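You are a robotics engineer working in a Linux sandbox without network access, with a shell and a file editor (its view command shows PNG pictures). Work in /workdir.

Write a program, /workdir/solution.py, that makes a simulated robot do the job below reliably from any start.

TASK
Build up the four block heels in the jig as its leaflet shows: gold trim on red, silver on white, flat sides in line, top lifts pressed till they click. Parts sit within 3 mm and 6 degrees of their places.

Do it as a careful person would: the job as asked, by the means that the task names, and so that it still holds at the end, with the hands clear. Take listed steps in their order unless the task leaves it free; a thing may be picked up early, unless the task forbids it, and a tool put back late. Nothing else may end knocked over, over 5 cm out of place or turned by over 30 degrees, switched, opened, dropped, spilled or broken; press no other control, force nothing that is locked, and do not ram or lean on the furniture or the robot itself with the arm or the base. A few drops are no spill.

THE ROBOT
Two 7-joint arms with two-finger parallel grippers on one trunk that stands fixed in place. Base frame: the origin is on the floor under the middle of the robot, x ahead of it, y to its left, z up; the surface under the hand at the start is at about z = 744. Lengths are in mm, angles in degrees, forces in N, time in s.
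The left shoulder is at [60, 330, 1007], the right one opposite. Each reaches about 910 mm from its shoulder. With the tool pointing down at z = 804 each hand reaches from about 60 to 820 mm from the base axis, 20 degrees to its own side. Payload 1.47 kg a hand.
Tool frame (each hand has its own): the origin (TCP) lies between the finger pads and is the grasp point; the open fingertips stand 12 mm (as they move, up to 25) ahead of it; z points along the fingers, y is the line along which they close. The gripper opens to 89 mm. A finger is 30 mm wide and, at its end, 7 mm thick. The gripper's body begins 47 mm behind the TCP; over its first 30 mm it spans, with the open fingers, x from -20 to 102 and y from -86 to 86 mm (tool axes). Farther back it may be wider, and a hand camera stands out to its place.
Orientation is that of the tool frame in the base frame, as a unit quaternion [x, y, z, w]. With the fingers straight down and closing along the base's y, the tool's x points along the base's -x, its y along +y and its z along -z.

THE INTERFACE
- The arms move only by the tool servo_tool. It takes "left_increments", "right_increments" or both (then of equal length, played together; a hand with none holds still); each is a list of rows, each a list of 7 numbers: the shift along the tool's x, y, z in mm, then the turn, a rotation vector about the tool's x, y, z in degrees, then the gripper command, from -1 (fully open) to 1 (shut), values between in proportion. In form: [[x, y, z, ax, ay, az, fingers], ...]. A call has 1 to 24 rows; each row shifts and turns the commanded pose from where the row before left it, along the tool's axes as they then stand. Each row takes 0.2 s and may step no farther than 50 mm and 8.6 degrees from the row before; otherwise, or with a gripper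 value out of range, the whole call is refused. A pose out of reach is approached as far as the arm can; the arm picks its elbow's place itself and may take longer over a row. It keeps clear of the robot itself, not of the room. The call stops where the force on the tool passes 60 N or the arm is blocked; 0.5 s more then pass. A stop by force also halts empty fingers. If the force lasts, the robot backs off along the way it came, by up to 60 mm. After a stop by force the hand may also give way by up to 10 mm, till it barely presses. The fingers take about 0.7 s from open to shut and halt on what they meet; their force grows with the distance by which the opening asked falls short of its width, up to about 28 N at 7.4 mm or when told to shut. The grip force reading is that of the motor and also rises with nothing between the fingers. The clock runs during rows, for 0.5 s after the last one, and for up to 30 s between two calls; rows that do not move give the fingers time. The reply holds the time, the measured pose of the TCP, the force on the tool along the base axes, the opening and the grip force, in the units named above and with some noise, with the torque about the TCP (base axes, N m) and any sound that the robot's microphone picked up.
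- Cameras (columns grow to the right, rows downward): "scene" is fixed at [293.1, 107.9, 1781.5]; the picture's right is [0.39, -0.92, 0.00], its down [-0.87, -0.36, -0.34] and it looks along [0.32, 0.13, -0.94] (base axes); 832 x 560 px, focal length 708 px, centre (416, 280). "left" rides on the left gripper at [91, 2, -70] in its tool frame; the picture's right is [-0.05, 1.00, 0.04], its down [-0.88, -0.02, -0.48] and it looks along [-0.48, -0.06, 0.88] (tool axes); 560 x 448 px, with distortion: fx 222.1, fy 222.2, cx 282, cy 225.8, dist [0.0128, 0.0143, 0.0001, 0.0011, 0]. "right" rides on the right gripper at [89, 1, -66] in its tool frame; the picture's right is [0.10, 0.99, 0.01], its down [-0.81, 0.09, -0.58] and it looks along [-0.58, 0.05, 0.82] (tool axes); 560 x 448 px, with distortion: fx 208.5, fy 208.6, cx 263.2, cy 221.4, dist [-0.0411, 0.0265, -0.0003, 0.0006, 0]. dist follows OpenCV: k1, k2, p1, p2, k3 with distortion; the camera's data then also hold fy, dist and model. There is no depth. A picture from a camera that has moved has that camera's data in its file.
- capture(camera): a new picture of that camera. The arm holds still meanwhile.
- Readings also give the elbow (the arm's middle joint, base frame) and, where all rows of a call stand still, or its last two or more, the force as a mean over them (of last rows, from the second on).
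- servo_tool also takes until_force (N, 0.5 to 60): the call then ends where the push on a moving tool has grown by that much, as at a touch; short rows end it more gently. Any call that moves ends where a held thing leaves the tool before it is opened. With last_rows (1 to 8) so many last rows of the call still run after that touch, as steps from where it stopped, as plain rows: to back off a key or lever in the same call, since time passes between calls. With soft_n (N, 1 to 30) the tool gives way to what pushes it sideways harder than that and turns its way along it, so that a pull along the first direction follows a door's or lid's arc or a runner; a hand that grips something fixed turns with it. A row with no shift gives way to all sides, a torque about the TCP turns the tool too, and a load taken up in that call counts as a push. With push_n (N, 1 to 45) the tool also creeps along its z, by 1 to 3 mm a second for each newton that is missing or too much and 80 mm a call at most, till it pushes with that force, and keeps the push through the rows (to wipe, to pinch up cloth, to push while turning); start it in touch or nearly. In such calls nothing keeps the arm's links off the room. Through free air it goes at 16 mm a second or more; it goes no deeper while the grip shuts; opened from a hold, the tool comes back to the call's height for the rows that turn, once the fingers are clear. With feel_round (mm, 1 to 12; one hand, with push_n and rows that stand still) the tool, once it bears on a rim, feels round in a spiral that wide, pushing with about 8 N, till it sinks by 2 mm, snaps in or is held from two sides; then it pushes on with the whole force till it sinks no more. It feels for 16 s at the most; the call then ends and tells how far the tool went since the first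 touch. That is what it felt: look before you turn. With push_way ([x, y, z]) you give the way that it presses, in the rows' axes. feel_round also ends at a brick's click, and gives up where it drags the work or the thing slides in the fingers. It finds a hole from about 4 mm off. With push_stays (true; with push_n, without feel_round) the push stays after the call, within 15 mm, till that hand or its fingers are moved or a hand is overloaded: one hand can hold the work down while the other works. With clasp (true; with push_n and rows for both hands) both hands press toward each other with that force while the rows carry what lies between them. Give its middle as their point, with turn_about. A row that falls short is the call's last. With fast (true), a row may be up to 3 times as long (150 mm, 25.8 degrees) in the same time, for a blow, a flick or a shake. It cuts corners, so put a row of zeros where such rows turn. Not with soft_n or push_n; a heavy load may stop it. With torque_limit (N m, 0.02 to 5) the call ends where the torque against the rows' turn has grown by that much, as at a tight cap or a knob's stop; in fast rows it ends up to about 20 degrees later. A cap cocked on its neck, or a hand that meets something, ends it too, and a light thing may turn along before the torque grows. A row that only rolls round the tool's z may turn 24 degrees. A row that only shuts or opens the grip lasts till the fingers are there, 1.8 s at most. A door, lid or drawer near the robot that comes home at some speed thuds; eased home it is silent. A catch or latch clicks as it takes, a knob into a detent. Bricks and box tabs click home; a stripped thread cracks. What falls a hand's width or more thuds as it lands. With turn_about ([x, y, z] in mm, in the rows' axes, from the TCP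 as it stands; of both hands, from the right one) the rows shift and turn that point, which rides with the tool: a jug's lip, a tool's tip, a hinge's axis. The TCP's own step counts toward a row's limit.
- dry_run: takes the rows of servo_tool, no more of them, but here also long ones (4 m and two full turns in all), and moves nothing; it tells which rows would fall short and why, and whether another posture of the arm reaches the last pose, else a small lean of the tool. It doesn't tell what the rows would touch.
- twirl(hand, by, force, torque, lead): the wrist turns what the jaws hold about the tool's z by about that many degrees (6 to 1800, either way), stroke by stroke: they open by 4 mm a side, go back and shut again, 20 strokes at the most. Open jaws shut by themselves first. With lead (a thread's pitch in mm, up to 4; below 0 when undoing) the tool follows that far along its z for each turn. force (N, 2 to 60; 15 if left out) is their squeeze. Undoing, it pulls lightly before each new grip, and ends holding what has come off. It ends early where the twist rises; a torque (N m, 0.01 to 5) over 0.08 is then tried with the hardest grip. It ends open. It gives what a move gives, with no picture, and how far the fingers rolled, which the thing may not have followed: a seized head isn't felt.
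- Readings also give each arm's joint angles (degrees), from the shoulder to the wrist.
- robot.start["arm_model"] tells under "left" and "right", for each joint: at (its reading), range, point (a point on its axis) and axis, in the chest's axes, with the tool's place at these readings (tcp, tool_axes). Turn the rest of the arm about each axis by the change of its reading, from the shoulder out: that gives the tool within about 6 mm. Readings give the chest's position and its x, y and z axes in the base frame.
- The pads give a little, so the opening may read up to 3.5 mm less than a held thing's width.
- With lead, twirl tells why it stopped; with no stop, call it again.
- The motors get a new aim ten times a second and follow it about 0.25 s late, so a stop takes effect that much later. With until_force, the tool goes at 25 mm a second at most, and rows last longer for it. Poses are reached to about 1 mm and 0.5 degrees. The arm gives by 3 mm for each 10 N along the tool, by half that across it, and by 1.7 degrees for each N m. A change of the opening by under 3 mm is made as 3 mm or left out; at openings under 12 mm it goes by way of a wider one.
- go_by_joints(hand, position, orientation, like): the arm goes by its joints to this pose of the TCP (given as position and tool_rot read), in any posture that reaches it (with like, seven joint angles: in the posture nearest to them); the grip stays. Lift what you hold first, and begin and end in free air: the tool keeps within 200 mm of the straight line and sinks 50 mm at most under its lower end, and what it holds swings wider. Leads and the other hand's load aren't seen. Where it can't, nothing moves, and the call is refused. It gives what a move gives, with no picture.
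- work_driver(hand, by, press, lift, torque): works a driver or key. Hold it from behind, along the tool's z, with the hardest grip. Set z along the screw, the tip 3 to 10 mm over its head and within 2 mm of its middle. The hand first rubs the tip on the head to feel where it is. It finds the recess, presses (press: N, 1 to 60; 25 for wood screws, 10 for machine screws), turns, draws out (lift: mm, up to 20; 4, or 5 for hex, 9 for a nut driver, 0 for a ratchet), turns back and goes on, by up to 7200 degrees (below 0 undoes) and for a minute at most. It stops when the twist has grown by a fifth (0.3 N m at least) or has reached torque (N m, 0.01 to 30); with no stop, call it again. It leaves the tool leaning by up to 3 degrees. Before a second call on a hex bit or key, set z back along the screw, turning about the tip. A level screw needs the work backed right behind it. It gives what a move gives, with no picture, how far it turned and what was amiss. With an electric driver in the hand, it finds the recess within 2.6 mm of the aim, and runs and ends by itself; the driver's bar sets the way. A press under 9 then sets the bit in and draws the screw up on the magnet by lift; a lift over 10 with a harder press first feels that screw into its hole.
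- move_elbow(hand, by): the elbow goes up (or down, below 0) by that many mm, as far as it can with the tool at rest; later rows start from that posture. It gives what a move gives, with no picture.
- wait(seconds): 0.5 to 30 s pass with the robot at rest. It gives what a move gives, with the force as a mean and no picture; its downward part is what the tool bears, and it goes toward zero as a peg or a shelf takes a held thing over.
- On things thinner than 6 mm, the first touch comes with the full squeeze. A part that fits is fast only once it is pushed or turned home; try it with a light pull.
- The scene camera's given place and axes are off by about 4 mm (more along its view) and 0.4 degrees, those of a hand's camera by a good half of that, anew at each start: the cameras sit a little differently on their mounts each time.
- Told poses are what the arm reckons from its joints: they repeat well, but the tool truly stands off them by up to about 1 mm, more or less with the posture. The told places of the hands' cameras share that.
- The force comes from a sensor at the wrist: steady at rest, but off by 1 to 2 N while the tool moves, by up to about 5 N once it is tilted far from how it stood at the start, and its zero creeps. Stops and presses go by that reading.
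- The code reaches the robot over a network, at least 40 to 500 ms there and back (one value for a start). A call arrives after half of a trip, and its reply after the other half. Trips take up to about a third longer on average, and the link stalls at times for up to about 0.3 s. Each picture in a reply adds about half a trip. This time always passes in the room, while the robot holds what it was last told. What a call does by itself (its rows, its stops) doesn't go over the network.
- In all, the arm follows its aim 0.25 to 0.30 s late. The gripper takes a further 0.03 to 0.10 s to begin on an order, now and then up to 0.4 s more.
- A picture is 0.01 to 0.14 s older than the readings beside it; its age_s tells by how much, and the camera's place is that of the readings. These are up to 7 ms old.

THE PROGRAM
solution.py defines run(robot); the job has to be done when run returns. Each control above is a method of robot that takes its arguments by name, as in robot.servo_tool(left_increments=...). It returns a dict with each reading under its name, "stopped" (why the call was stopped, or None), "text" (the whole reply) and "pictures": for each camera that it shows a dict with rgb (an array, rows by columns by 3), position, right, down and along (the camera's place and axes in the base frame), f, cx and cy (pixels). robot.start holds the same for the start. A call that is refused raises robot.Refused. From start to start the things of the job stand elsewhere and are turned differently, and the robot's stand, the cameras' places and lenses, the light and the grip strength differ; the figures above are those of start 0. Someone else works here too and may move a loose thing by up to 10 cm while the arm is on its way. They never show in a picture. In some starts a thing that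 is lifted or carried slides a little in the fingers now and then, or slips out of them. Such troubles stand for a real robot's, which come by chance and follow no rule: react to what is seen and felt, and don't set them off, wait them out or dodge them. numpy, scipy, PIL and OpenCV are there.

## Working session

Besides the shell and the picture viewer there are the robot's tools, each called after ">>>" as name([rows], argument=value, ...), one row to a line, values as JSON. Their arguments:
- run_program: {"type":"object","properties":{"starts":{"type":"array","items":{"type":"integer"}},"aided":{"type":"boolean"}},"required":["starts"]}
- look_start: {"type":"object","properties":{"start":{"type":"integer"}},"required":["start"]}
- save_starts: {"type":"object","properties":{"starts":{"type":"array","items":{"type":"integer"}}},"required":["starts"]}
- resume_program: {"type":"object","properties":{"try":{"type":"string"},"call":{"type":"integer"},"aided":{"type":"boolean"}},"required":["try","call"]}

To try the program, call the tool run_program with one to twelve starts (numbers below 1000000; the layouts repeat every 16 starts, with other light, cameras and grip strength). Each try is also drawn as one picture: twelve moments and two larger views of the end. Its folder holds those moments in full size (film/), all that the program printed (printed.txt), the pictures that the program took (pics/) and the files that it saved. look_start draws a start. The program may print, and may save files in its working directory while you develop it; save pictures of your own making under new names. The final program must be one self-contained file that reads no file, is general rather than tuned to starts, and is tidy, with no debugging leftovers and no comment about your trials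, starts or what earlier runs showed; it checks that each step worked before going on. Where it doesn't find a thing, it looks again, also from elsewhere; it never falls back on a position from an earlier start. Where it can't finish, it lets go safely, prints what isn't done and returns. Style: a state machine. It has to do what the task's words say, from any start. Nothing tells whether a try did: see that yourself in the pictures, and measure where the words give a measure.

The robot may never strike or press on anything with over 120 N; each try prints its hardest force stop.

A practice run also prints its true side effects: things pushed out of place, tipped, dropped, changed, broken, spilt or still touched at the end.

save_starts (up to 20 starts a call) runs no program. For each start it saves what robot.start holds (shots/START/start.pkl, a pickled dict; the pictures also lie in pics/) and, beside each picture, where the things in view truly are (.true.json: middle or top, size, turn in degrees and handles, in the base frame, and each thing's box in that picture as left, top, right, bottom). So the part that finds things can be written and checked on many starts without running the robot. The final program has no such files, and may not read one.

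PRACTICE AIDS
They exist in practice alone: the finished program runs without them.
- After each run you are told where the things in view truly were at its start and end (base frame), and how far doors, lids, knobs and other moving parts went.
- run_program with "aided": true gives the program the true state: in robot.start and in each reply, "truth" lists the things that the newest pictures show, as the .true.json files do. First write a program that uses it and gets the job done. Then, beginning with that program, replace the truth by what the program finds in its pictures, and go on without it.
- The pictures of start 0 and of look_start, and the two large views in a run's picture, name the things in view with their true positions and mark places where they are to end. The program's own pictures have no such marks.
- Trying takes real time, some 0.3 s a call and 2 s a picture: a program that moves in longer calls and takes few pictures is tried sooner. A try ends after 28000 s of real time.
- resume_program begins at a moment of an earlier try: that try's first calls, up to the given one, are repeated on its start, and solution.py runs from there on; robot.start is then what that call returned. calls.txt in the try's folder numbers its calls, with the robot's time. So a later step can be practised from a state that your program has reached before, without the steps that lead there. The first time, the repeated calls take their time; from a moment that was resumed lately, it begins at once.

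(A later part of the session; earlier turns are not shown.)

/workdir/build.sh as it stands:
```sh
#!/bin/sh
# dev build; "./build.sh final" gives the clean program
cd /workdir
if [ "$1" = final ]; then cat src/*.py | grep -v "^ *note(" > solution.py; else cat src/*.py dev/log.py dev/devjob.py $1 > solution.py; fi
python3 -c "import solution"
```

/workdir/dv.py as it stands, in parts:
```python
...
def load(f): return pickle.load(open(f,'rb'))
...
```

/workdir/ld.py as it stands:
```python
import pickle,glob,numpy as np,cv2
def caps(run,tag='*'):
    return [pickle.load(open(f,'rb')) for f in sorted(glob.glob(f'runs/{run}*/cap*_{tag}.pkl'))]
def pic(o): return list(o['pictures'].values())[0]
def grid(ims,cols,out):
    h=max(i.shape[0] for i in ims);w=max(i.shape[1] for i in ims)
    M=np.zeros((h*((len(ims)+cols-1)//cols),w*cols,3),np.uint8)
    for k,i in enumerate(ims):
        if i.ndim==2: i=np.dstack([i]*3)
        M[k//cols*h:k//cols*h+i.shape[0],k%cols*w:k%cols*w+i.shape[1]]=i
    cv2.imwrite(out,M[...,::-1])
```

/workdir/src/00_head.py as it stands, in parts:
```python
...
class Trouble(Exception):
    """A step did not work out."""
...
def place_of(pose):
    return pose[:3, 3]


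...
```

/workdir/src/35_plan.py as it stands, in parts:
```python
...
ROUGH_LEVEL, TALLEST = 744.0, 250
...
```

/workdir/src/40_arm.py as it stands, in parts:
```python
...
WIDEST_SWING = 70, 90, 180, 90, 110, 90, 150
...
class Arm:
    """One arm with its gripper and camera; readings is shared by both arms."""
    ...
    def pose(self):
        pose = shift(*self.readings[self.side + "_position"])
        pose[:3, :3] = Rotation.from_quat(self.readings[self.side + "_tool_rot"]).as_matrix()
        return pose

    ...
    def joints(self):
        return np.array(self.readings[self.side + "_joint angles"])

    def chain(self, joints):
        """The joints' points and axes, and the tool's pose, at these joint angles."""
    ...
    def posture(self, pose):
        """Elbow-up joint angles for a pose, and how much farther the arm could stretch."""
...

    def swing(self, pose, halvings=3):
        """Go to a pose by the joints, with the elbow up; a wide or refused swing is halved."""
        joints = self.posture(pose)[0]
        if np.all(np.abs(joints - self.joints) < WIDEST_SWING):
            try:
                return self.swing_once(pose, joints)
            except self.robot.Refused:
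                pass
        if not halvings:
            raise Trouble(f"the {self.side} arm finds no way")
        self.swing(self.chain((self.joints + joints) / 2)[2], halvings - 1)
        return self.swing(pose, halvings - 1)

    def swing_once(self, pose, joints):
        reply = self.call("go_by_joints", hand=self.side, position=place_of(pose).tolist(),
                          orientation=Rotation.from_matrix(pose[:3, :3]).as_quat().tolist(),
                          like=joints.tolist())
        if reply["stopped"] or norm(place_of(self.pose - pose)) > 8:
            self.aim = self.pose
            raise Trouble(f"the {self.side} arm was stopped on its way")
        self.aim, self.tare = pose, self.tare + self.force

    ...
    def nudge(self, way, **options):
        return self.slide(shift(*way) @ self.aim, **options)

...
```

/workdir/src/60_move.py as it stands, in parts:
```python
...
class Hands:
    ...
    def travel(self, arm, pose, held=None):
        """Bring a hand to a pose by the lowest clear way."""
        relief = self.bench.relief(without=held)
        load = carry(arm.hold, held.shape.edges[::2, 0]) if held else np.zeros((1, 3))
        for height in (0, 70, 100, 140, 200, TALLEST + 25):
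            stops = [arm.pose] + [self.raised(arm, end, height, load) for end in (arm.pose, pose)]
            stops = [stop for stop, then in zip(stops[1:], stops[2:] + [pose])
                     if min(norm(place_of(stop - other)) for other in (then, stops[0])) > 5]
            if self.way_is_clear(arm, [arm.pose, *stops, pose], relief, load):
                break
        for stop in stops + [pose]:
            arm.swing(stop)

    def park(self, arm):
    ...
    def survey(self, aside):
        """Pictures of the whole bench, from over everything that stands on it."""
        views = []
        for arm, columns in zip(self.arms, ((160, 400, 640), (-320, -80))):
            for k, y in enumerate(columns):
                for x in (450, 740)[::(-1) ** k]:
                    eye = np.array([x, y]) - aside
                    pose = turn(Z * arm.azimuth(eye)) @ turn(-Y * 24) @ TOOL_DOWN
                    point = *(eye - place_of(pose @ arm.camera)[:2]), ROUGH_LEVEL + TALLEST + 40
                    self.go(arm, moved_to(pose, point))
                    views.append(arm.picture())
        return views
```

```bash
cd /workdir && cat src/70_job.py
```

```text
# ------------------------------------------------------------------ the job

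@dataclasses.dataclass
class Fit:
    """How a kind of part goes in.

    Its seat lies so high over the jig's plate.  At mouth over the seat it meets its
    counterpart, and at release over the seat it is let go.  It is lowered aside of its
    seat, toward the nests' open side, and in the end pressed with so many newtons.
    """

    seat: float
    mouth: float
    release: float = 0.0
    aside: float = 0.0
    press: float = 0.0


FITS = {"heel": Fit(0, 8, aside=1.5),
        "keeper": Fit(0, PIN_HEIGHT, release=13, press=8),
        "tube": Fit(TUBE_TOP - TUBE_LENGTH, TUBE_LENGTH + HEEL_HEIGHT - TUBE_TOP, release=12),
        "trim": Fit(HEEL_HEIGHT, TUBE_TOP - HEEL_HEIGHT),
        "lift": Fit(HEEL_HEIGHT + TRIM_HEIGHT, LIFT_PIN - 1, press=50)}
SURVEY_SHIFTS = (0, 0), (70, 90), (-30, -90), (120, -30)
MOST_TROUBLES = 10


class Step:
    """One part's place in the leaflet's order."""

    def __init__(self, kind, nest):
        self.kind, self.nest, self.fit = kind, nest, FITS[kind]
        self.part, self.pressed, self.done = None, False, False
        self.troubles = self.straightenings = 0

    def __str__(self):
        return self.kind if self.kind == "keeper" else f"{self.kind} {self.nest + 1}"


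class Job:
    """The state machine: each state is a method that returns the next state."""

    def __init__(self, robot):
        self.bench = Bench()
        self.hands = Hands(robot, self.bench)
        self.steps = [Step(kind, nest) for kind in FITS for nest in range(COUNTS[kind])]
        self.step, self.arm, self.views = self.steps[0], self.hands.arms[0], []
        self.shifts = itertools.cycle(SURVEY_SHIFTS)
        self.grasp = self.origin = self.goal = self.final = None
        self.tries = 0

    def run(self):
        state = self.survey
        while state:
            try:
                state = state()
            except Trouble as trouble:
                print(f"{self.step}: {trouble}")
                self.step.troubles += 1
                state = self.recover if self.step.troubles < MOST_TROUBLES + 3 else None
        undone = [str(step) for step in self.steps if not step.done]
        print("Not done: " + ", ".join(undone) if undone else "All four heels are built up.")

    # What the states share.

    @property
    def part(self):
        return self.step.part

    def seat(self):
        bench = self.bench
        if self.step.kind == "keeper":
            return bench.jig.pose @ shift(PIN_X * bench.scale)
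        return bench.nest(self.step.nest) @ shift(z=self.step.fit.seat * bench.scale)

    def loose_parts(self):
        """The known parts that would do for this step, the one at hand first."""
        label = self.bench.labels[self.step.nest]
        colour = {"heel": label, "trim": TRIM_FOR[label]}.get(self.step.kind)
        built_in = [step.part for step in self.steps if step.done]
        parts = [part for part in self.bench.all_of(self.step.kind)
                 if part.colour == colour and part not in built_in]
        return sorted(parts, key=lambda part: (part is not self.part, -part.place[1]))

    def holding(self):
        return self.arm.hold is not None and self.arm.gap > 0.55 * self.grasp.width

    def see_held(self, view, carried):
        """Bring the part's pose in the fingers up to date; on its way it may have slid down."""
        arm, part = self.arm, self.part
        pose = view.tool @ arm.hold
        if carried and part.kind != "tube":
            depths = np.arange(0, 14, 0.5)
            scores = [edge_scores(view, part.shape, shift(z=-depth) @ pose, offsets_within(0.5, 0.5)).max()
                      for depth in depths]
            pose = shift(z=-depths[np.argmax(scores - 0.1 * (depths > 0))]) @ pose
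        leeway = 1.5, 1, 0.3 if carried else 0.03, 0.5, 3, 0.01 if part.kind == "tube" else 4
        axes = turn(Z * bearing(np.cross(view.tool[:3, 1], Z)))
        pose, share = refit([view], part.shape, pose, leeway, axes=axes)
        note("held", part, pose, share, view)
        if share > 0.45:
            part.pose, arm.hold = pose, inverse(view.tool) @ pose
        return share > 0.45 or part.kind == "tube"

    # The states.

    def survey(self):
        self.views = self.hands.survey(next(self.shifts))
        self.bench.find_jig(self.views)
        self.bench.calibrate(self.views, [arm.mount_error for arm in self.hands.arms])
        self.bench.carve(self.views)
        return self.measure_jig

    def measure_jig(self):
        bench = self.bench
        for arm in reversed(self.hands.arms):
            point = min((place_of(bench.nest(k)) for k in (0.5, 2.5)),
                        key=lambda point: norm(point - arm.shoulder))
            self.views += [self.hands.look(arm, point, 125, spin, lean)
                           for spin, lean in ((-100, 0), (0, 30), (0, 0), (100, 0))]
        bench.calibrate(self.views, [arm.mount_error for arm in self.hands.arms])
        bench.read_labels(self.views)
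        return self.find_parts

    def find_parts(self):
        self.bench.carve(self.views)
        for kind in COUNTS:
            self.bench.find(kind, self.views)
        return self.choose

    def choose(self):
        waiting = [step for step in self.steps if not step.done]
        if not waiting or waiting[0].troubles >= MOST_TROUBLES:
            return self.finish
        self.step = waiting[0]
        if not self.loose_parts():
            return self.search
        for self.step.part in self.loose_parts():
            plan = Planner(self.bench, self.hands.arms, self.part, self.seat()).best()
            if plan:
                self.arm, self.grasp, self.goal, self.final = plan
                return self.approach
        raise Trouble("no hand can get at the part")

    def approach(self):
        arm, part, grasp = self.arm, self.part, self.grasp
        if part.kind == "keeper" and not self.bench.see_again(
                part, [self.hands.look(arm, part.place, 160)]):
            raise Trouble("the part is not where it was")
        self.hands.go(arm, shift(z=60) @ part.pose @ grasp.tool)
        arm.open_to(grasp.opening)
        for heights in ([28], [14, 5, 0]):
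            if not self.bench.see_again(part, [arm.picture()]):
                raise Trouble("the part is not where it was")
            tool = part.pose @ grasp.tool
            if not arm.close_in(tool, heights) and place_of(arm.pose - tool)[2] > 2.5:
                raise Trouble("the fingers met something")
        return self.grip

    def grip(self):
        arm, part, grasp = self.arm, self.part, self.grasp
        arm.open_to(0)
        if not grasp.width - 4.5 < arm.gap < grasp.opening - 2:
            arm.open_to(grasp.opening)
            raise Trouble("the fingers did not get the part")
        self.origin, self.tries = part.pose, 0
        arm.hold = inverse(arm.pose) @ part.pose
        arm.hold[1, 3] = inverse(grasp.tool)[1, 3]
        self.see_held(arm.picture(), carried=False)
        if arm.nudge(Z * 60, stride=8)["stopped"] or not self.holding():
            raise Trouble("the part did not come along")
        return self.carry_over if self.final else self.put_down

    def put_down(self):
        arm, part = self.arm, self.part
        tool = self.goal @ inverse(arm.hold)
        self.hands.go(arm, shift(z=60) @ tool, part)
        arm.sink_to(tool[2, 3] - 4, 3)
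        arm.open_to(self.grasp.opening)
        part.pose, arm.hold = self.goal, None
        arm.nudge(Z * 60, stride=12)
        return self.choose if self.bench.see_again(part, [arm.picture()]) else self.search

    def carry_over(self):
        arm, part, bench = self.arm, self.part, self.bench
        self.tries += 1
        over = self.step.fit.mouth + (50 if part.kind in ("heel", "keeper") else 30)
        self.hands.go(arm, shift(z=over) @ self.goal @ inverse(arm.hold), part)
        if part.kind in ("heel", "keeper", "tube"):
            arm.nudge(-Z * 12)
        view = arm.picture()
        if not self.holding() or not self.see_held(view, carried=True):
            raise Trouble("the part has slipped")
        if part.kind in ("heel", "keeper"):
            bench.see_again(bench.jig, [view], 3, [0])
        seat, nest = self.seat(), bench.nest(self.step.nest)
        if part.kind == "tube":
            seat[:2, 3] = dark_spot(view, carry(nest, Z * HEEL_HEIGHT * bench.scale),
                                    HEEL_BORE * bench.scale)[0][:2]
        elif part.kind in ("trim", "lift"):
            mouth = bench.tube_mouth(view, carry(nest, Z * TUBE_TOP * bench.scale))
            seat[:2, 3] = seat[:2, 3] if mouth is None else mouth[:2]
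        note("spot", place_of(seat - self.seat())[:2])
        self.goal = seat @ turn(Z * 30 * round((yaw_of(self.goal) - yaw_of(seat)) / 30))
        return self.insert

    def insert(self):
        arm, fit, scale = self.arm, self.step.fit, self.bench.scale
        tool = self.goal @ inverse(arm.hold)
        lowest = tool[2, 3] + (fit.release * scale or -3)
        entered = tool[2, 3] + scale * (0.6 * fit.release + 0.4 * fit.mouth)
        arm.clicked = False
        entry = shift(*-fit.aside * self.goal[:3, 0]) @ tool
        if arm.close_in(entry, fit.mouth * scale + np.array([9, 6, 3])):
            arm.slide(moved_to(entry, (*entry[:2, 3], lowest)), 1.5, until_force=4)
        note("left", arm.pose[2, 3] - tool[2, 3])
        if arm.pose[2, 3] > entered and self.holding():
            arm.feel_round(1 + 2 * self.tries, 6)
            arm.sink_to(lowest)
            note("felt", place_of(arm.pose - tool))
        if arm.pose[2, 3] > entered or not self.holding():
            raise Trouble("it did not go in")
        if fit.aside:
            arm.slide(moved_to(tool, (*tool[:2, 3], arm.pose[2, 3] + 0.3)), 0.7, until_force=3)
        return self.release

    def release(self):
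        arm, part = self.arm, self.part
        arm.ease()
        arm.open_to(self.grasp.width + 8)
        part.pose, arm.hold = self.goal, None
        arm.nudge(Z * (50 if part.kind in ("heel", "keeper") else 35), stride=10)
        return self.check

    def check(self):
        step, part, bench = self.step, self.part, self.bench
        views = [self.arm.picture()]
        if not bench.see_again(part, views, 3):
            views += [self.hands.look(self.arm, part.place, 110, spin) for spin in (-70, 70)]
            if not bench.see_again(part, views, 4, range(0, 360, 8)):
                raise Trouble("it is not in its place")
        error = inverse(self.seat()) @ part.pose
        off, turned = norm(place_of(error)[:2]), abs(yaw_of(error))
        note("error", place_of(error), turned)
        limit = {"heel": 3.5, "trim": 3, "lift": 4.5 if step.pressed else 2.5}.get(part.kind, 180)
        if (turned > limit or part.kind == "heel" and off > 1.8) and step.straightenings < 4:
            return self.straighten
        if step.fit.press and not step.pressed:
            return self.press
        step.done = True
        return self.choose

    def straighten(self):
        arm, part = self.arm, self.part
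        note("! straighten")
        self.step.straightenings += 1
        tool = part.pose @ self.grasp.tool
        self.hands.go(arm, shift(z=35) @ tool)
        arm.open_to(self.grasp.width + 8)
        if not arm.close_in(tool, (10, 4, 0.5)):
            raise Trouble("the fingers met something")
        arm.open_to(0)
        self.goal = self.seat() if part.kind == "heel" else moved_to(self.seat(), part.place)
        arm.slide(self.goal @ inverse(part.pose) @ arm.aim, 1, until_force=5)
        return self.release

    def press(self):
        part, bench = self.part, self.bench
        if part.kind == "keeper":
            top, yaws = self.seat() @ shift(-6, 0, KEEPER_HEIGHT * bench.scale), (90, -90)
        else:
            top, yaws = part.pose @ shift(z=LIFT_HEIGHT * bench.scale), range(0, 360, 30)
        relief = bench.relief(without=part)
        arm, tool = min(itertools.product(self.hands.arms, [top @ pinch((0, 0, 0), yaw, 0, 0) for yaw in yaws]),
                        key=lambda way: strain(*way, [0], relief, 0) + 2 * (way[0] is not self.arm))
        self.hands.go(arm, shift(z=45) @ tool)
        arm.open_to(0)
        arm.sink_to(tool[2, 3] - 5, 3)
        arm.clicked = self.arm.clicked
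        if abs(place_of(arm.pose - tool)[2]) < 4.5:
            arm.press(10 if arm.clicked else self.step.fit.press)
        left = place_of(arm.pose - tool)[2]
        note("left", left)
        arm.nudge(Z * 45)
        arm.open_to(50)
        self.step.pressed = arm.clicked if part.kind == "lift" else abs(left) < 2.5
        if not self.step.pressed:
            raise Trouble("it does not go home")
        return self.check

    def recover(self):
        arm, part = self.arm, self.part
        if not self.bench.labels:
            return self.survey if self.step.troubles < len(SURVEY_SHIFTS) else self.finish
        arm.ease()
        if arm.hold is not None:
            part.pose = arm.pose @ arm.hold
        if arm.pose[2, 3] < self.bench.level + 130:
            arm.nudge(Z * 45, stride=5)
        if not self.holding():
            arm.hold = None
            return self.search if self.step.troubles < MOST_TROUBLES else self.finish
        if self.final and self.tries < (4 if part.kind == "tube" else 2):
            return self.carry_over
        part.pose, self.final = self.origin, False
        self.goal = Planner(self.bench, [arm], part, self.seat()).resting_place(arm, self.grasp)
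        return self.put_down

    def search(self):
        bench, lost = self.bench, self.part
        if lost:
            arm = self.hands.nearest(lost.place)
            point = np.append(lost.place[:2], bench.level)
            views = [self.hands.look(arm, point, 170, spin) for spin in (-100, 0, 100)]
            note("lost", views)
            bench.things.remove(lost)
            self.step.part = None
            bench.find(lost.kind, views)
        if not self.loose_parts():
            views = self.hands.survey(next(self.shifts))
            bench.find(self.step.kind, views)
        if not self.loose_parts():
            self.step.troubles += 10
            raise Trouble("the part is not in sight")
        return self.choose

    def finish(self):
        for arm in self.hands.arms:
            self.hands.park(arm)


def run(robot):
    Job(robot).run()
```

```bash
cd /workdir && cat dev/log.py dev/devjob.py dv.py sm.py lg.sh; head -c 2500 runs/018_start9/log.txt; echo; head -c 2500 runs/018_start10/log.txt
```

```text
import pickle, time
np.set_printoptions(precision=2, suppress=True, linewidth=170)
class Logged:
    def __init__(s, robot, verbose=False):
        s._r=robot; s.start=robot.start; s.Refused=robot.Refused; s.n=0; s.last=dict(robot.start); s.tag=''; s.verbose=verbose
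        s.f=open('log.txt','w'); s.truth=robot.start.get('truth')
        for c in ('left','right','scene'):
            if c not in s.start['pictures']: s.start['pictures'][c]=robot.capture(camera=c)['pictures'][c]; s.n+=1
        pickle.dump({k:v for k,v in robot.start.items()},open('start.pkl','wb'))
    def note(s,*a):
        print('#',*a,file=s.f,flush=True)
    def __getattr__(s,name):
        def call(**kw):
            try: o=getattr(s._r,name)(**kw); s.n+=1
            except s.Refused as e:
                s.note('! REFUSED',name,str(e)[:60],*[np.round(kw[k],0) for k in('position','like') if k in kw],'from',np.round(s.last.get(str(kw.get('hand'))+'_joint angles',0))); raise
            if 'truth' in o: s.truth=o['truth']
            if name=='capture':
                d=dict(o); d['last']={k:v for k,v in s.last.items() if k not in('pictures','text','truth','arm_model')}
                pickle.dump(d,open(f"cap{s.n:04d}_{kw['camera']}_{s.tag}.pkl",'wb')); print(s.n,'capture',kw['camera'],s.tag,file=s.f,flush=True)
            elif name!='dry_run':
                s.last.update(o); h=kw.get('hand') or ('right' if 'right_increments' in kw else 'left')
                rows=kw.get(h+'_increments'); opt={k:v for k,v in kw.items() if 'increments' not in k and k not in('hand','position','orientation','like')}
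                extra=[l for l in o['text'].split('\n') if not l.startswith(('left','right','time','chest'))]
                print(s.n,o['time'],name[:5],h[0],np.sum(rows,0)[:3] if rows else '',opt or '','p',o[h+'_position'],'F',o[h+'_force'],'gap',o[h+'_finger_gap'],o[h+'_gripper_force'],' | '.join(e.replace('the force on the tool changed by as much as was asked; the commanded pose now lies on the row\'s line, as far along as the tool got','touch') for e in extra),file=s.f,flush=True)
            return o
        return call


import traceback
NAMES={'heel':'block heel','keeper':'keeper','tube':'tube','trim':'trim','lift':'lift'}
class DevJob(Job):
    def __init__(s, robot):
        super().__init__(robot); s.robot=robot; s.k=0; globals()['note']=s.note
        names=[n for n in vars(Job) if not n.startswith('_')]
        for name in names[names.index('survey'):]: setattr(s,name,s.wrapped(name,getattr(s,name)))
        if 'RESUME' in globals():
            d=pickle.load(open(RESUME,'rb')); b=s.bench; b.set_jig(d['jig']); b.labels=d['labels']; b.top=cv2.imdecode(d['top'],0); b.clutter=cv2.imdecode(d['clutter'],0)
            b.carved=cv2.imdecode(d.get('carved',d['clutter']),0); b.things+=[Thing(k,b.scale,p,c) for k,p,c in d['things']]
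            for t,(i,done) in zip(s.steps,d['steps']): t.part,t.done=b.things[i] if i else None,done
            for a,e in zip(s.hands.arms,d['E']): a.mount_error[:]=e; a.grip=float(np.clip(1-2*a.gap/FULL_GAP,-1,1))
            s.survey=s.choose
    def wrapped(s,name,f):
        def g():
            s.robot.tag=f'{s.step}'.replace(' ','')+'-'+name; t=time.process_time()
            if name=='choose': s.dump()
            s.robot.note('STATE',s.step,name,'call',s.robot.n)
            try: r=f()
            except Trouble as e: s.robot.note('TROUBLE',s.step,name,e); raise
            if name=='measure_jig': s.robot.note('jig',s.bench.jig.place,round(yaw_of(s.bench.jig.pose),2),'level',round(s.bench.level,2),'scale',round(s.bench.scale,3),*[a.mount_error for a in s.hands.arms],s.bench.labels)
            if name=='find_parts': s.robot.note('found',len(s.bench.things))
            if name=='choose' and r==s.approach: s.robot.note('PLAN',s.step,s.arm.side,s.part.place,'lean',round(180-tilt_of(s.part.pose@s.grasp.tool)),round(180-tilt_of(s.goal@s.grasp.tool)),'yaw',round(yaw_of(s.grasp.tool)),'final' if s.final else f'RELAY {place_of(s.goal)}')
            return r
        g.__name__=name
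        return g
    def dump(s):
        b=s.bench
        d=dict(jig=[*b.jig.place,yaw_of(b.jig.pose),b.scale],labels=b.labels,top=cv2.imencode('.png',b.top)[1],carved=cv2.imencode('.png',b.carved)[1],clutter=cv2.imencode('.png',b.clutter)[1],things=[(t.kind,t.pose,t.colour) for t in b.things[1:]],E=[a.mount_error for a in s.hands.arms],steps=[(b.things.index(t.part) if t.part in b.things else None,t.done) for t in s.steps])
        pickle.dump(d,open(f'state{s.robot.n:04d}.pkl','wb'))
    def err(s,thing,pose):
        c=[t for t in (s.robot.truth or []) if NAMES.get(thing.kind,'#') in t['name']]
        if not c: return ''
        k=thing.shape.corners; mid=carry(pose,(k.min(0)+k.max(0))/2); t=min(c,key=lambda t:norm(mid-t['centre']))
        return f"true-est {np.round(t['centre']-mid,1)} yaw {wrap(t['yaw']+90-yaw_of(pose)) if thing.kind!='tube' else 0:.1f} tilt {t['tilt']}/{tilt_of(pose):.1f}"
    def note(s,what,*a):
        if what in('seen','held'):
            thing,pose,share,view=a; old=view.tool@s.arm.hold if what=='held' else thing.pose
            d=place_of(pose)-place_of(old); r=turn_of(pose@inverse(old))
            if what=='held': d=d@view.tool[:3,:3]; r=r@view.tool[:3,:3]
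            s.robot.note(what,thing.kind,f'share {share:.2f} moved',d,'turned',r.round(1),s.err(thing,pose))
            im=cv2.resize(view.rgb,None,fx=2,fy=2,interpolation=cv2.INTER_CUBIC).clip(0,255).astype(np.uint8)
            for p in edge_pixels(view,thing.shape,pose,s.bench.screens(thing) if what=='seen' else ())[1]: cv2.circle(im,(int(round(2*p[0]+.5)),int(round(2*p[1]+.5))),1,(0,255,255),-1)
            if thing.kind not in('jig','keeper'): im=cv2.getRectSubPix(im,(280,280),tuple(map(float,2*view.project(carry(pose,thing.shape.corners.mean(0))))))
            cv2.imwrite(f'ov{s.robot.n:04d}_{s.robot.tag}_{what}_{thing.kind}.jpg',im[...,::-1])
        elif what=='lost':
            cv2.imwrite(f'lost{s.robot.n:04d}.jpg',np.hstack([v.rgb for v in a[0]])[...,::-1].astype(np.uint8))
            s.robot.note('! lost at',s.part.place.round(),[(t['centre'],t['yaw'],t['tilt']) for t in s.robot.truth or [] if NAMES[s.part.kind] in t['name'] and 'rack' not in t['name'] and norm((t['centre']-s.part.place)[:2])<130])
        else: s.robot.note(what,*a)
def run(robot):
    robot=Logged(robot)
    try: DevJob(robot).run()
    except Exception: print(traceback.format_exc()[-900:])
import glob,pickle,sys,time
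for _f in sorted(glob.glob('/workdir/src/*.py')): exec(compile(open(_f).read(),_f,'exec'))
from ld import *
np.set_printoptions(precision=2, suppress=True, linewidth=170)
def ortho(v,x0,x1,y0,y1,z,res):
    xs=np.arange(x1,x0,-res);ys=np.arange(y1,y0,-res)
    P=np.stack([*np.meshgrid(xs,ys,indexing='ij'),np.full((len(xs),len(ys)),z)],-1)
    px=v.project(P); return (sample(v.rgb,px)*v.shows(px)[...,None]).astype(np.uint8)
def overlay(view,items,centre=None,r=50,size=300,screens=()):
    if centre is None: c=view.middle
    else: c=view.project(np.array(centre,float))
    x0,y0=c[0]-r,c[1]-r; k=size/(2*r)
    im=cv2.warpAffine(view.rgb,np.array([[k,0,-k*x0],[0,k,-k*y0]]),(size,size),flags=cv2.INTER_CUBIC).clip(0,255).astype(np.uint8)
    for shape,pose in items:
        _,px,_=edge_pixels(view,shape,pose,screens)
        for p in px: cv2.circle(im,(int(round((p[0]-x0)*k)),int(round((p[1]-y0)*k))),1 if k>2.5 else 0,(0,255,255),-1)
    return im
def tool(last,h):
    P=shift(*last[h+'_position']); P[:3,:3]=Rotation.from_quat(last[h+'_tool_rot']).as_matrix(); return P
def mkview(o,E=None):
    c=list(o['pictures'])[0]; v=View(pic(o),E[c] if E else np.zeros(6)); v.cam=c
    if c!='scene': v.mask_hand(tool(o['last'],c),o['last'][c+'_finger_gap'])
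    return v
def startview(s,c):
    st=pickle.load(open(f'shots/{s}/start.pkl','rb')); return mkview({'pictures':{c:st['pictures'][c]},'last':st})
def showmat(v,s=0.6):
    im=v.rgb.copy(); im[v.mat>0]=im[v.mat>0]*0.3+[0,0,150]; im[v.unhidden==0]=im[v.unhidden==0]*.8+[50,0,0]
    return cv2.resize(im.clip(0,255).astype(np.uint8),(336,250),interpolation=cv2.INTER_AREA)
def loadstate(run,before=10**9):
    f=[f for f in sorted(glob.glob(f'runs/{run}*/state*.pkl')) if int(f[-8:-4])<=before][-1]
    d=pickle.load(open(f,'rb')); b=Bench(); b.set_jig(d['jig']); b.labels=d['labels']
    b.top=cv2.imdecode(d['top'],0); b.clutter=cv2.imdecode(d['clutter'],0)
    b.things+=[Thing(k,b.scale,p,c) for k,p,c in d['things']]
    return b,dict(zip(('left','right'),d['E'])),d
def capfiles(run,tag): return sorted(glob.glob(f'runs/{run}*/cap*_{tag}.pkl'))
def load(f): return pickle.load(open(f,'rb'))
def callno(f): return int(f.split('/cap')[1][:4])
def note(*a): pass
import sys,glob,re
for d in sorted(glob.glob(f'runs/{sys.argv[1]}*')):
    print('==',d); line=''
    for l in open(d+'/log.txt'):
        l=re.sub(r'(\d\.\d)\d+',r'\1',re.sub(' +',' ',l.strip()))
        if l.startswith('# PLAN'):
            if line and (len(sys.argv)>2 or re.search('felt|TROUBLE|RELAY|!',line)): print(line[:330])
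            line=re.sub(r'\[.*?\] lean','ln',l[7:],count=1).replace(' final','')
        elif re.match('# (left|felt|TROUBLE|!)',l): line+=' |'+l[1:]
        elif 'heard' in l: line+=' |'+('' if 'snap' in l else ' !')+l.split('heard:')[1]
        elif 'stopped' in l and 'touch' not in l and 'sank' not in l: line+=' | ! '+l.split('stopped')[1][:90]
    print(line[:330])
#!/bin/sh
# lg.sh run 'step regex' : the log of a step
awk -v p="STATE $2" '/^# STATE/{on=($0~p)} on' runs/$1*/log.txt | grep -v ' capture ' | sed -e "s/{'until_force': \([0-9]*\)}/u\1/" -e 's/stopped in row \([0-9]*\) ([a-z]* hand)/stop\1/' -e 's/  */ /g' -e 's/servo //' | cut -c1-${3:-190}
# STATE heel 1 survey call 0
# TROUBLE heel 1 survey the right arm finds no way
# STATE heel 1 recover call 0
# STATE heel 1 survey call 0
# TROUBLE heel 1 survey the right arm finds no way
# STATE heel 1 recover call 0
# STATE heel 1 survey call 0
# TROUBLE heel 1 survey the right arm finds no way
# STATE heel 1 recover call 0
# STATE heel 1 survey call 0
# TROUBLE heel 1 survey the right arm finds no way
# STATE heel 1 recover call 0
# STATE heel 1 finish call 0
1 1.4 go_by l   p [518.1, 224.0, 1031.3] F [-0.2, -0.3, 0.4] gap 88.8 0.0 
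2 4.0 go_by l   p [415.5, 546.5, 1061.4] F [0.3, -0.1, 0.0] gap 88.8 0.1 
3 6.7 go_by l   p [150.2, 680.0, 1082.0] F [-0.1, -0.1, 0.0] gap 88.8 0.0 
# TROUBLE heel 1 finish the right arm finds no way
# STATE heel 1 recover call 3
# STATE heel 1 finish call 3
# TROUBLE heel 1 finish the right arm finds no way
# STATE heel 1 recover call 3
# STATE heel 1 finish call 3
# TROUBLE heel 1 finish the right arm finds no way
# STATE heel 1 recover call 3
# STATE heel 1 finish call 3
# TROUBLE heel 1 finish the right arm finds no way
# STATE heel 1 recover call 3
# STATE heel 1 finish call 3
# TROUBLE heel 1 finish the right arm finds no way
# STATE heel 1 recover call 3
# STATE heel 1 finish call 3
# TROUBLE heel 1 finish the right arm finds no way
# STATE heel 1 recover call 3
# STATE heel 1 finish call 3
# TROUBLE heel 1 finish the right arm finds no way
# STATE heel 1 recover call 3
# STATE heel 1 finish call 3
# TROUBLE heel 1 finish the right arm finds no way
# STATE heel 1 recover call 3
# STATE heel 1 finish call 3
# TROUBLE heel 1 finish the right arm finds no way

# STATE heel 1 survey call 0
# TROUBLE heel 1 survey the right arm finds no way
# STATE heel 1 recover call 0
# STATE heel 1 survey call 0
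# TROUBLE heel 1 survey the right arm finds no way
# STATE heel 1 recover call 0
# STATE heel 1 survey call 0
# TROUBLE heel 1 survey the right arm finds no way
# STATE heel 1 recover call 0
# STATE heel 1 survey call 0
# TROUBLE heel 1 survey the right arm finds no way
# STATE heel 1 recover call 0
# STATE heel 1 finish call 0
1 4.1 go_by l   p [150.1, 680.4, 1081.9] F [0.0, -0.1, -0.1] gap 88.8 0.0 
# TROUBLE heel 1 finish the right arm finds no way
# STATE heel 1 recover call 1
# STATE heel 1 finish call 1
# TROUBLE heel 1 finish the right arm finds no way
# STATE heel 1 recover call 1
# STATE heel 1 finish call 1
# TROUBLE heel 1 finish the right arm finds no way
# STATE heel 1 recover call 1
# STATE heel 1 finish call 1
# TROUBLE heel 1 finish the right arm finds no way
# STATE heel 1 recover call 1
# STATE heel 1 finish call 1
# TROUBLE heel 1 finish the right arm finds no way
# STATE heel 1 recover call 1
# STATE heel 1 finish call 1
# TROUBLE heel 1 finish the right arm finds no way
# STATE heel 1 recover call 1
# STATE heel 1 finish call 1
# TROUBLE heel 1 finish the right arm finds no way
# STATE heel 1 recover call 1
# STATE heel 1 finish call 1
# TROUBLE heel 1 finish the right arm finds no way
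# STATE heel 1 recover call 1
# STATE heel 1 finish call 1
# TROUBLE heel 1 finish the right arm finds no way
```

```bash
cd /workdir && cat > t.py <<'EOF'
from dv import *
class R: pass
for s in range(56):
    st=pickle.load(open(f'shots/{s}/start.pkl','rb'))
    r=R(); r.start=st
    out=[]
    for side in('left','right'):
        a=Arm(r,side,dict(st)); j=a.posture(a.pose)[0]
        out.append(f"{place_of(a.pose).round().astype(int)} {a.joints.round().astype(int)} j7-> {j[6]:.0f}")
    if s<18 or s in(25,26): print(s,*out)
print(st['arm_model']['left']['range'])
EOF
python3 t.py
```

```text
0 [ 371  454 1100] [-64 -33  30 120  16  89 142] j7-> 158 [ 390   31 1070] [  43    2    4   98    0   80 -132] j7-> -133
1 [ 422  328 1041] [  83  -55  -54  124  -42   95 -139] j7-> -180 [461 -40 998] [  30    4    6  108    0   69 -144] j7-> -144
2 [ 428  306 1013] [  71  -40  -52  128  -31   80 -148] j7-> -176 [ 439 -148 1012] [  66  -14  -37  121   -9   70 -147] j7-> -155
3 [ 378  266 1085] [  63  -40  -35  124  -22   90 -145] j7-> -169 [ 447 -120 1006] [  35   -7   -7  118   -1   69 -151] j7-> -152
4 [ 418  200 1032] [  56  -22  -30  125  -12   75 -149] j7-> -160 [ 417 -200 1017] [  66  -25  -38  127  -16   74 -146] j7-> -160
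5 [ 427  179 1075] [  73  -23  -41  115  -15   82 -144] j7-> -158 [ 424 -184 1068] [  66  -22  -36  117  -13   81 -146] j7-> -158
6 [ 416  203 1027] [  56  -23  -31  126  -12   74 -149] j7-> -160 [ 432 -165 1061] [  66  -18  -36  116  -10   79 -147] j7-> -156
7 [ 431  167 1009] [  51  -15  -25  124   -7   70 -150] j7-> -156 [ 407 -221 1086] [  90  -42  -49  117  -31   93 -132] j7-> -163
8 [ 398  237 1060] [  69  -36  -40  125  -22   84 -143] j7-> -165 [ 442 -137 1015] [  65  -12  -35  119   -7   71 -147] j7-> -153
9 [518 224 999] [   8   -1    5  113    0   68 -167] j7-> -167 [ 507 -324 1038] [  90  -34  -71  110  -32   83 -153] j7-> -179
10 [ 352  604 1072] [-37 -15  -6 116  -2  80 138] j7-> 137 [ 421 -191 1068] [  93  -36  -53  117  -28   88 -132] j7-> -159
11 [ 442  464 1052] [-37 -15  15 118   4  77 157] j7-> 161 [ 462   17 1081] [  33   11    8   85   -2   84 -138] j7-> -139
12 [ 454  245 1004] [  76  -27  -55  125  -23   73 -148] j7-> -168 [ 435 -155 1024] [  66  -16  -37  120  -10   73 -147] j7-> -155
13 [ 357  162 1088] [  39  -27   -7  122   -3   84 -147] j7-> -151 [ 383  -83 1065] [  45  -14   -7  116   -2   79 -141] j7-> -142
14 [ 422  313 1072] [  60  -34  -42  121  -22   86 -156] j7-> -177 [ 390  -32 1063] [  38   -7    4  109    0   78 -138] j7-> -138
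15 [ 442  135 1046] [  47  -10  -19  114   -3   75 -150] j7-> -153 [ 408 -220 1051] [  65  -30  -37  125  -18   80 -146] j7-> -162
16 [ 403  350 1044] [-34 -30  24 129  12  78 165] j7-> 177 [ 507    9 1021] [  21   17   20   87   -6   77 -139] j7-> -143
17 [ 478  440 1103] [-83 -18  57 104  15  87 152] j7-> 165 [ 388  -47 1066] [  34   -9    7  110    1   79 -140] j7-> -139
25 [ 426  181 1051] [  73  -23  -42  120  -16   79 -144] j7-> -158 [ 426 -182 1078] [  95  -34  -54  114  -27   88 -133] j7-> -158
26 [ 351  606 1019] [-35 -15  -8 124  -2  71 138] j7-> 137 [ 425 -182 1009] [  66  -21  -39  126  -14   71 -146] j7-> -158
[[-175.0, 175.0], [-116.0, 118.0], [-175.0, 175.0], [-3.0, 181.0], [-175.0, 175.0], [-95.0, 178.0], [-175.0, 175.0]]
```

```bash
cd /workdir && python3 - <<'EOF'
import re
p='src/40_arm.py'; s=open(p).read()
old=s[s.index('    def swing(self, pose, halvings=3):'):s.index('    def swing_once')]
new='''    def swing(self, pose, joints, halvings=3):
        """Go to a pose and a posture by the joints; a wide or refused swing is halved."""
        if np.all(np.abs(joints - self.joints) < WIDEST_SWING) or not halvings:
            try:
                return self.swing_once(pose, joints)
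            except self.robot.Refused as refusal:
                if not halvings:
                    raise Trouble(f"the {self.side} arm finds no way") from refusal
        middle = (self.joints + joints) / 2
        self.swing(self.chain(middle)[2], middle, halvings - 1)
        return self.swing(pose, joints, halvings - 1)

'''
s=s.replace(old,new); open(p,'w').write(s)
p='src/60_move.py'; s=open(p).read()
s=s.replace("            arm.swing(stop)\n","            arm.swing(stop, arm.posture(stop)[0])\n")
s=s.replace('''        views = []
        for arm, columns''','''        views, height = [], ROUGH_LEVEL + TALLEST + 40
        for arm in self.arms:
            if self.bench.jig is None and arm.pose[2, 3] < height:
                arm.nudge(Z * (height - arm.pose[2, 3]))
        for arm, columns''').replace("ROUGH_LEVEL + TALLEST + 40\n                    self.go","height\n                    self.go")
open(p,'w').write(s)
EOF
tail -18 src/60_move.py; ./build.sh
```

```text
                return arm.picture()
        raise Trouble(f"the {arm.side} hand cannot look at {np.round(point)}")

    def survey(self, aside):
        """Pictures of the whole bench, from over everything that stands on it."""
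        views, height = [], ROUGH_LEVEL + TALLEST + 40
        for arm in self.arms:
            if self.bench.jig is None and arm.pose[2, 3] < height:
                arm.nudge(Z * (height - arm.pose[2, 3]))
        for arm, columns in zip(self.arms, ((160, 400, 640), (-320, -80))):
            for k, y in enumerate(columns):
                for x in (450, 740)[::(-1) ** k]:
                    eye = np.array([x, y]) - aside
                    pose = turn(Z * arm.azimuth(eye)) @ turn(-Y * 24) @ TOOL_DOWN
                    point = *(eye - place_of(pose @ arm.camera)[:2]), height
                    self.go(arm, moved_to(pose, point))
                    views.append(arm.picture())
        return views
```

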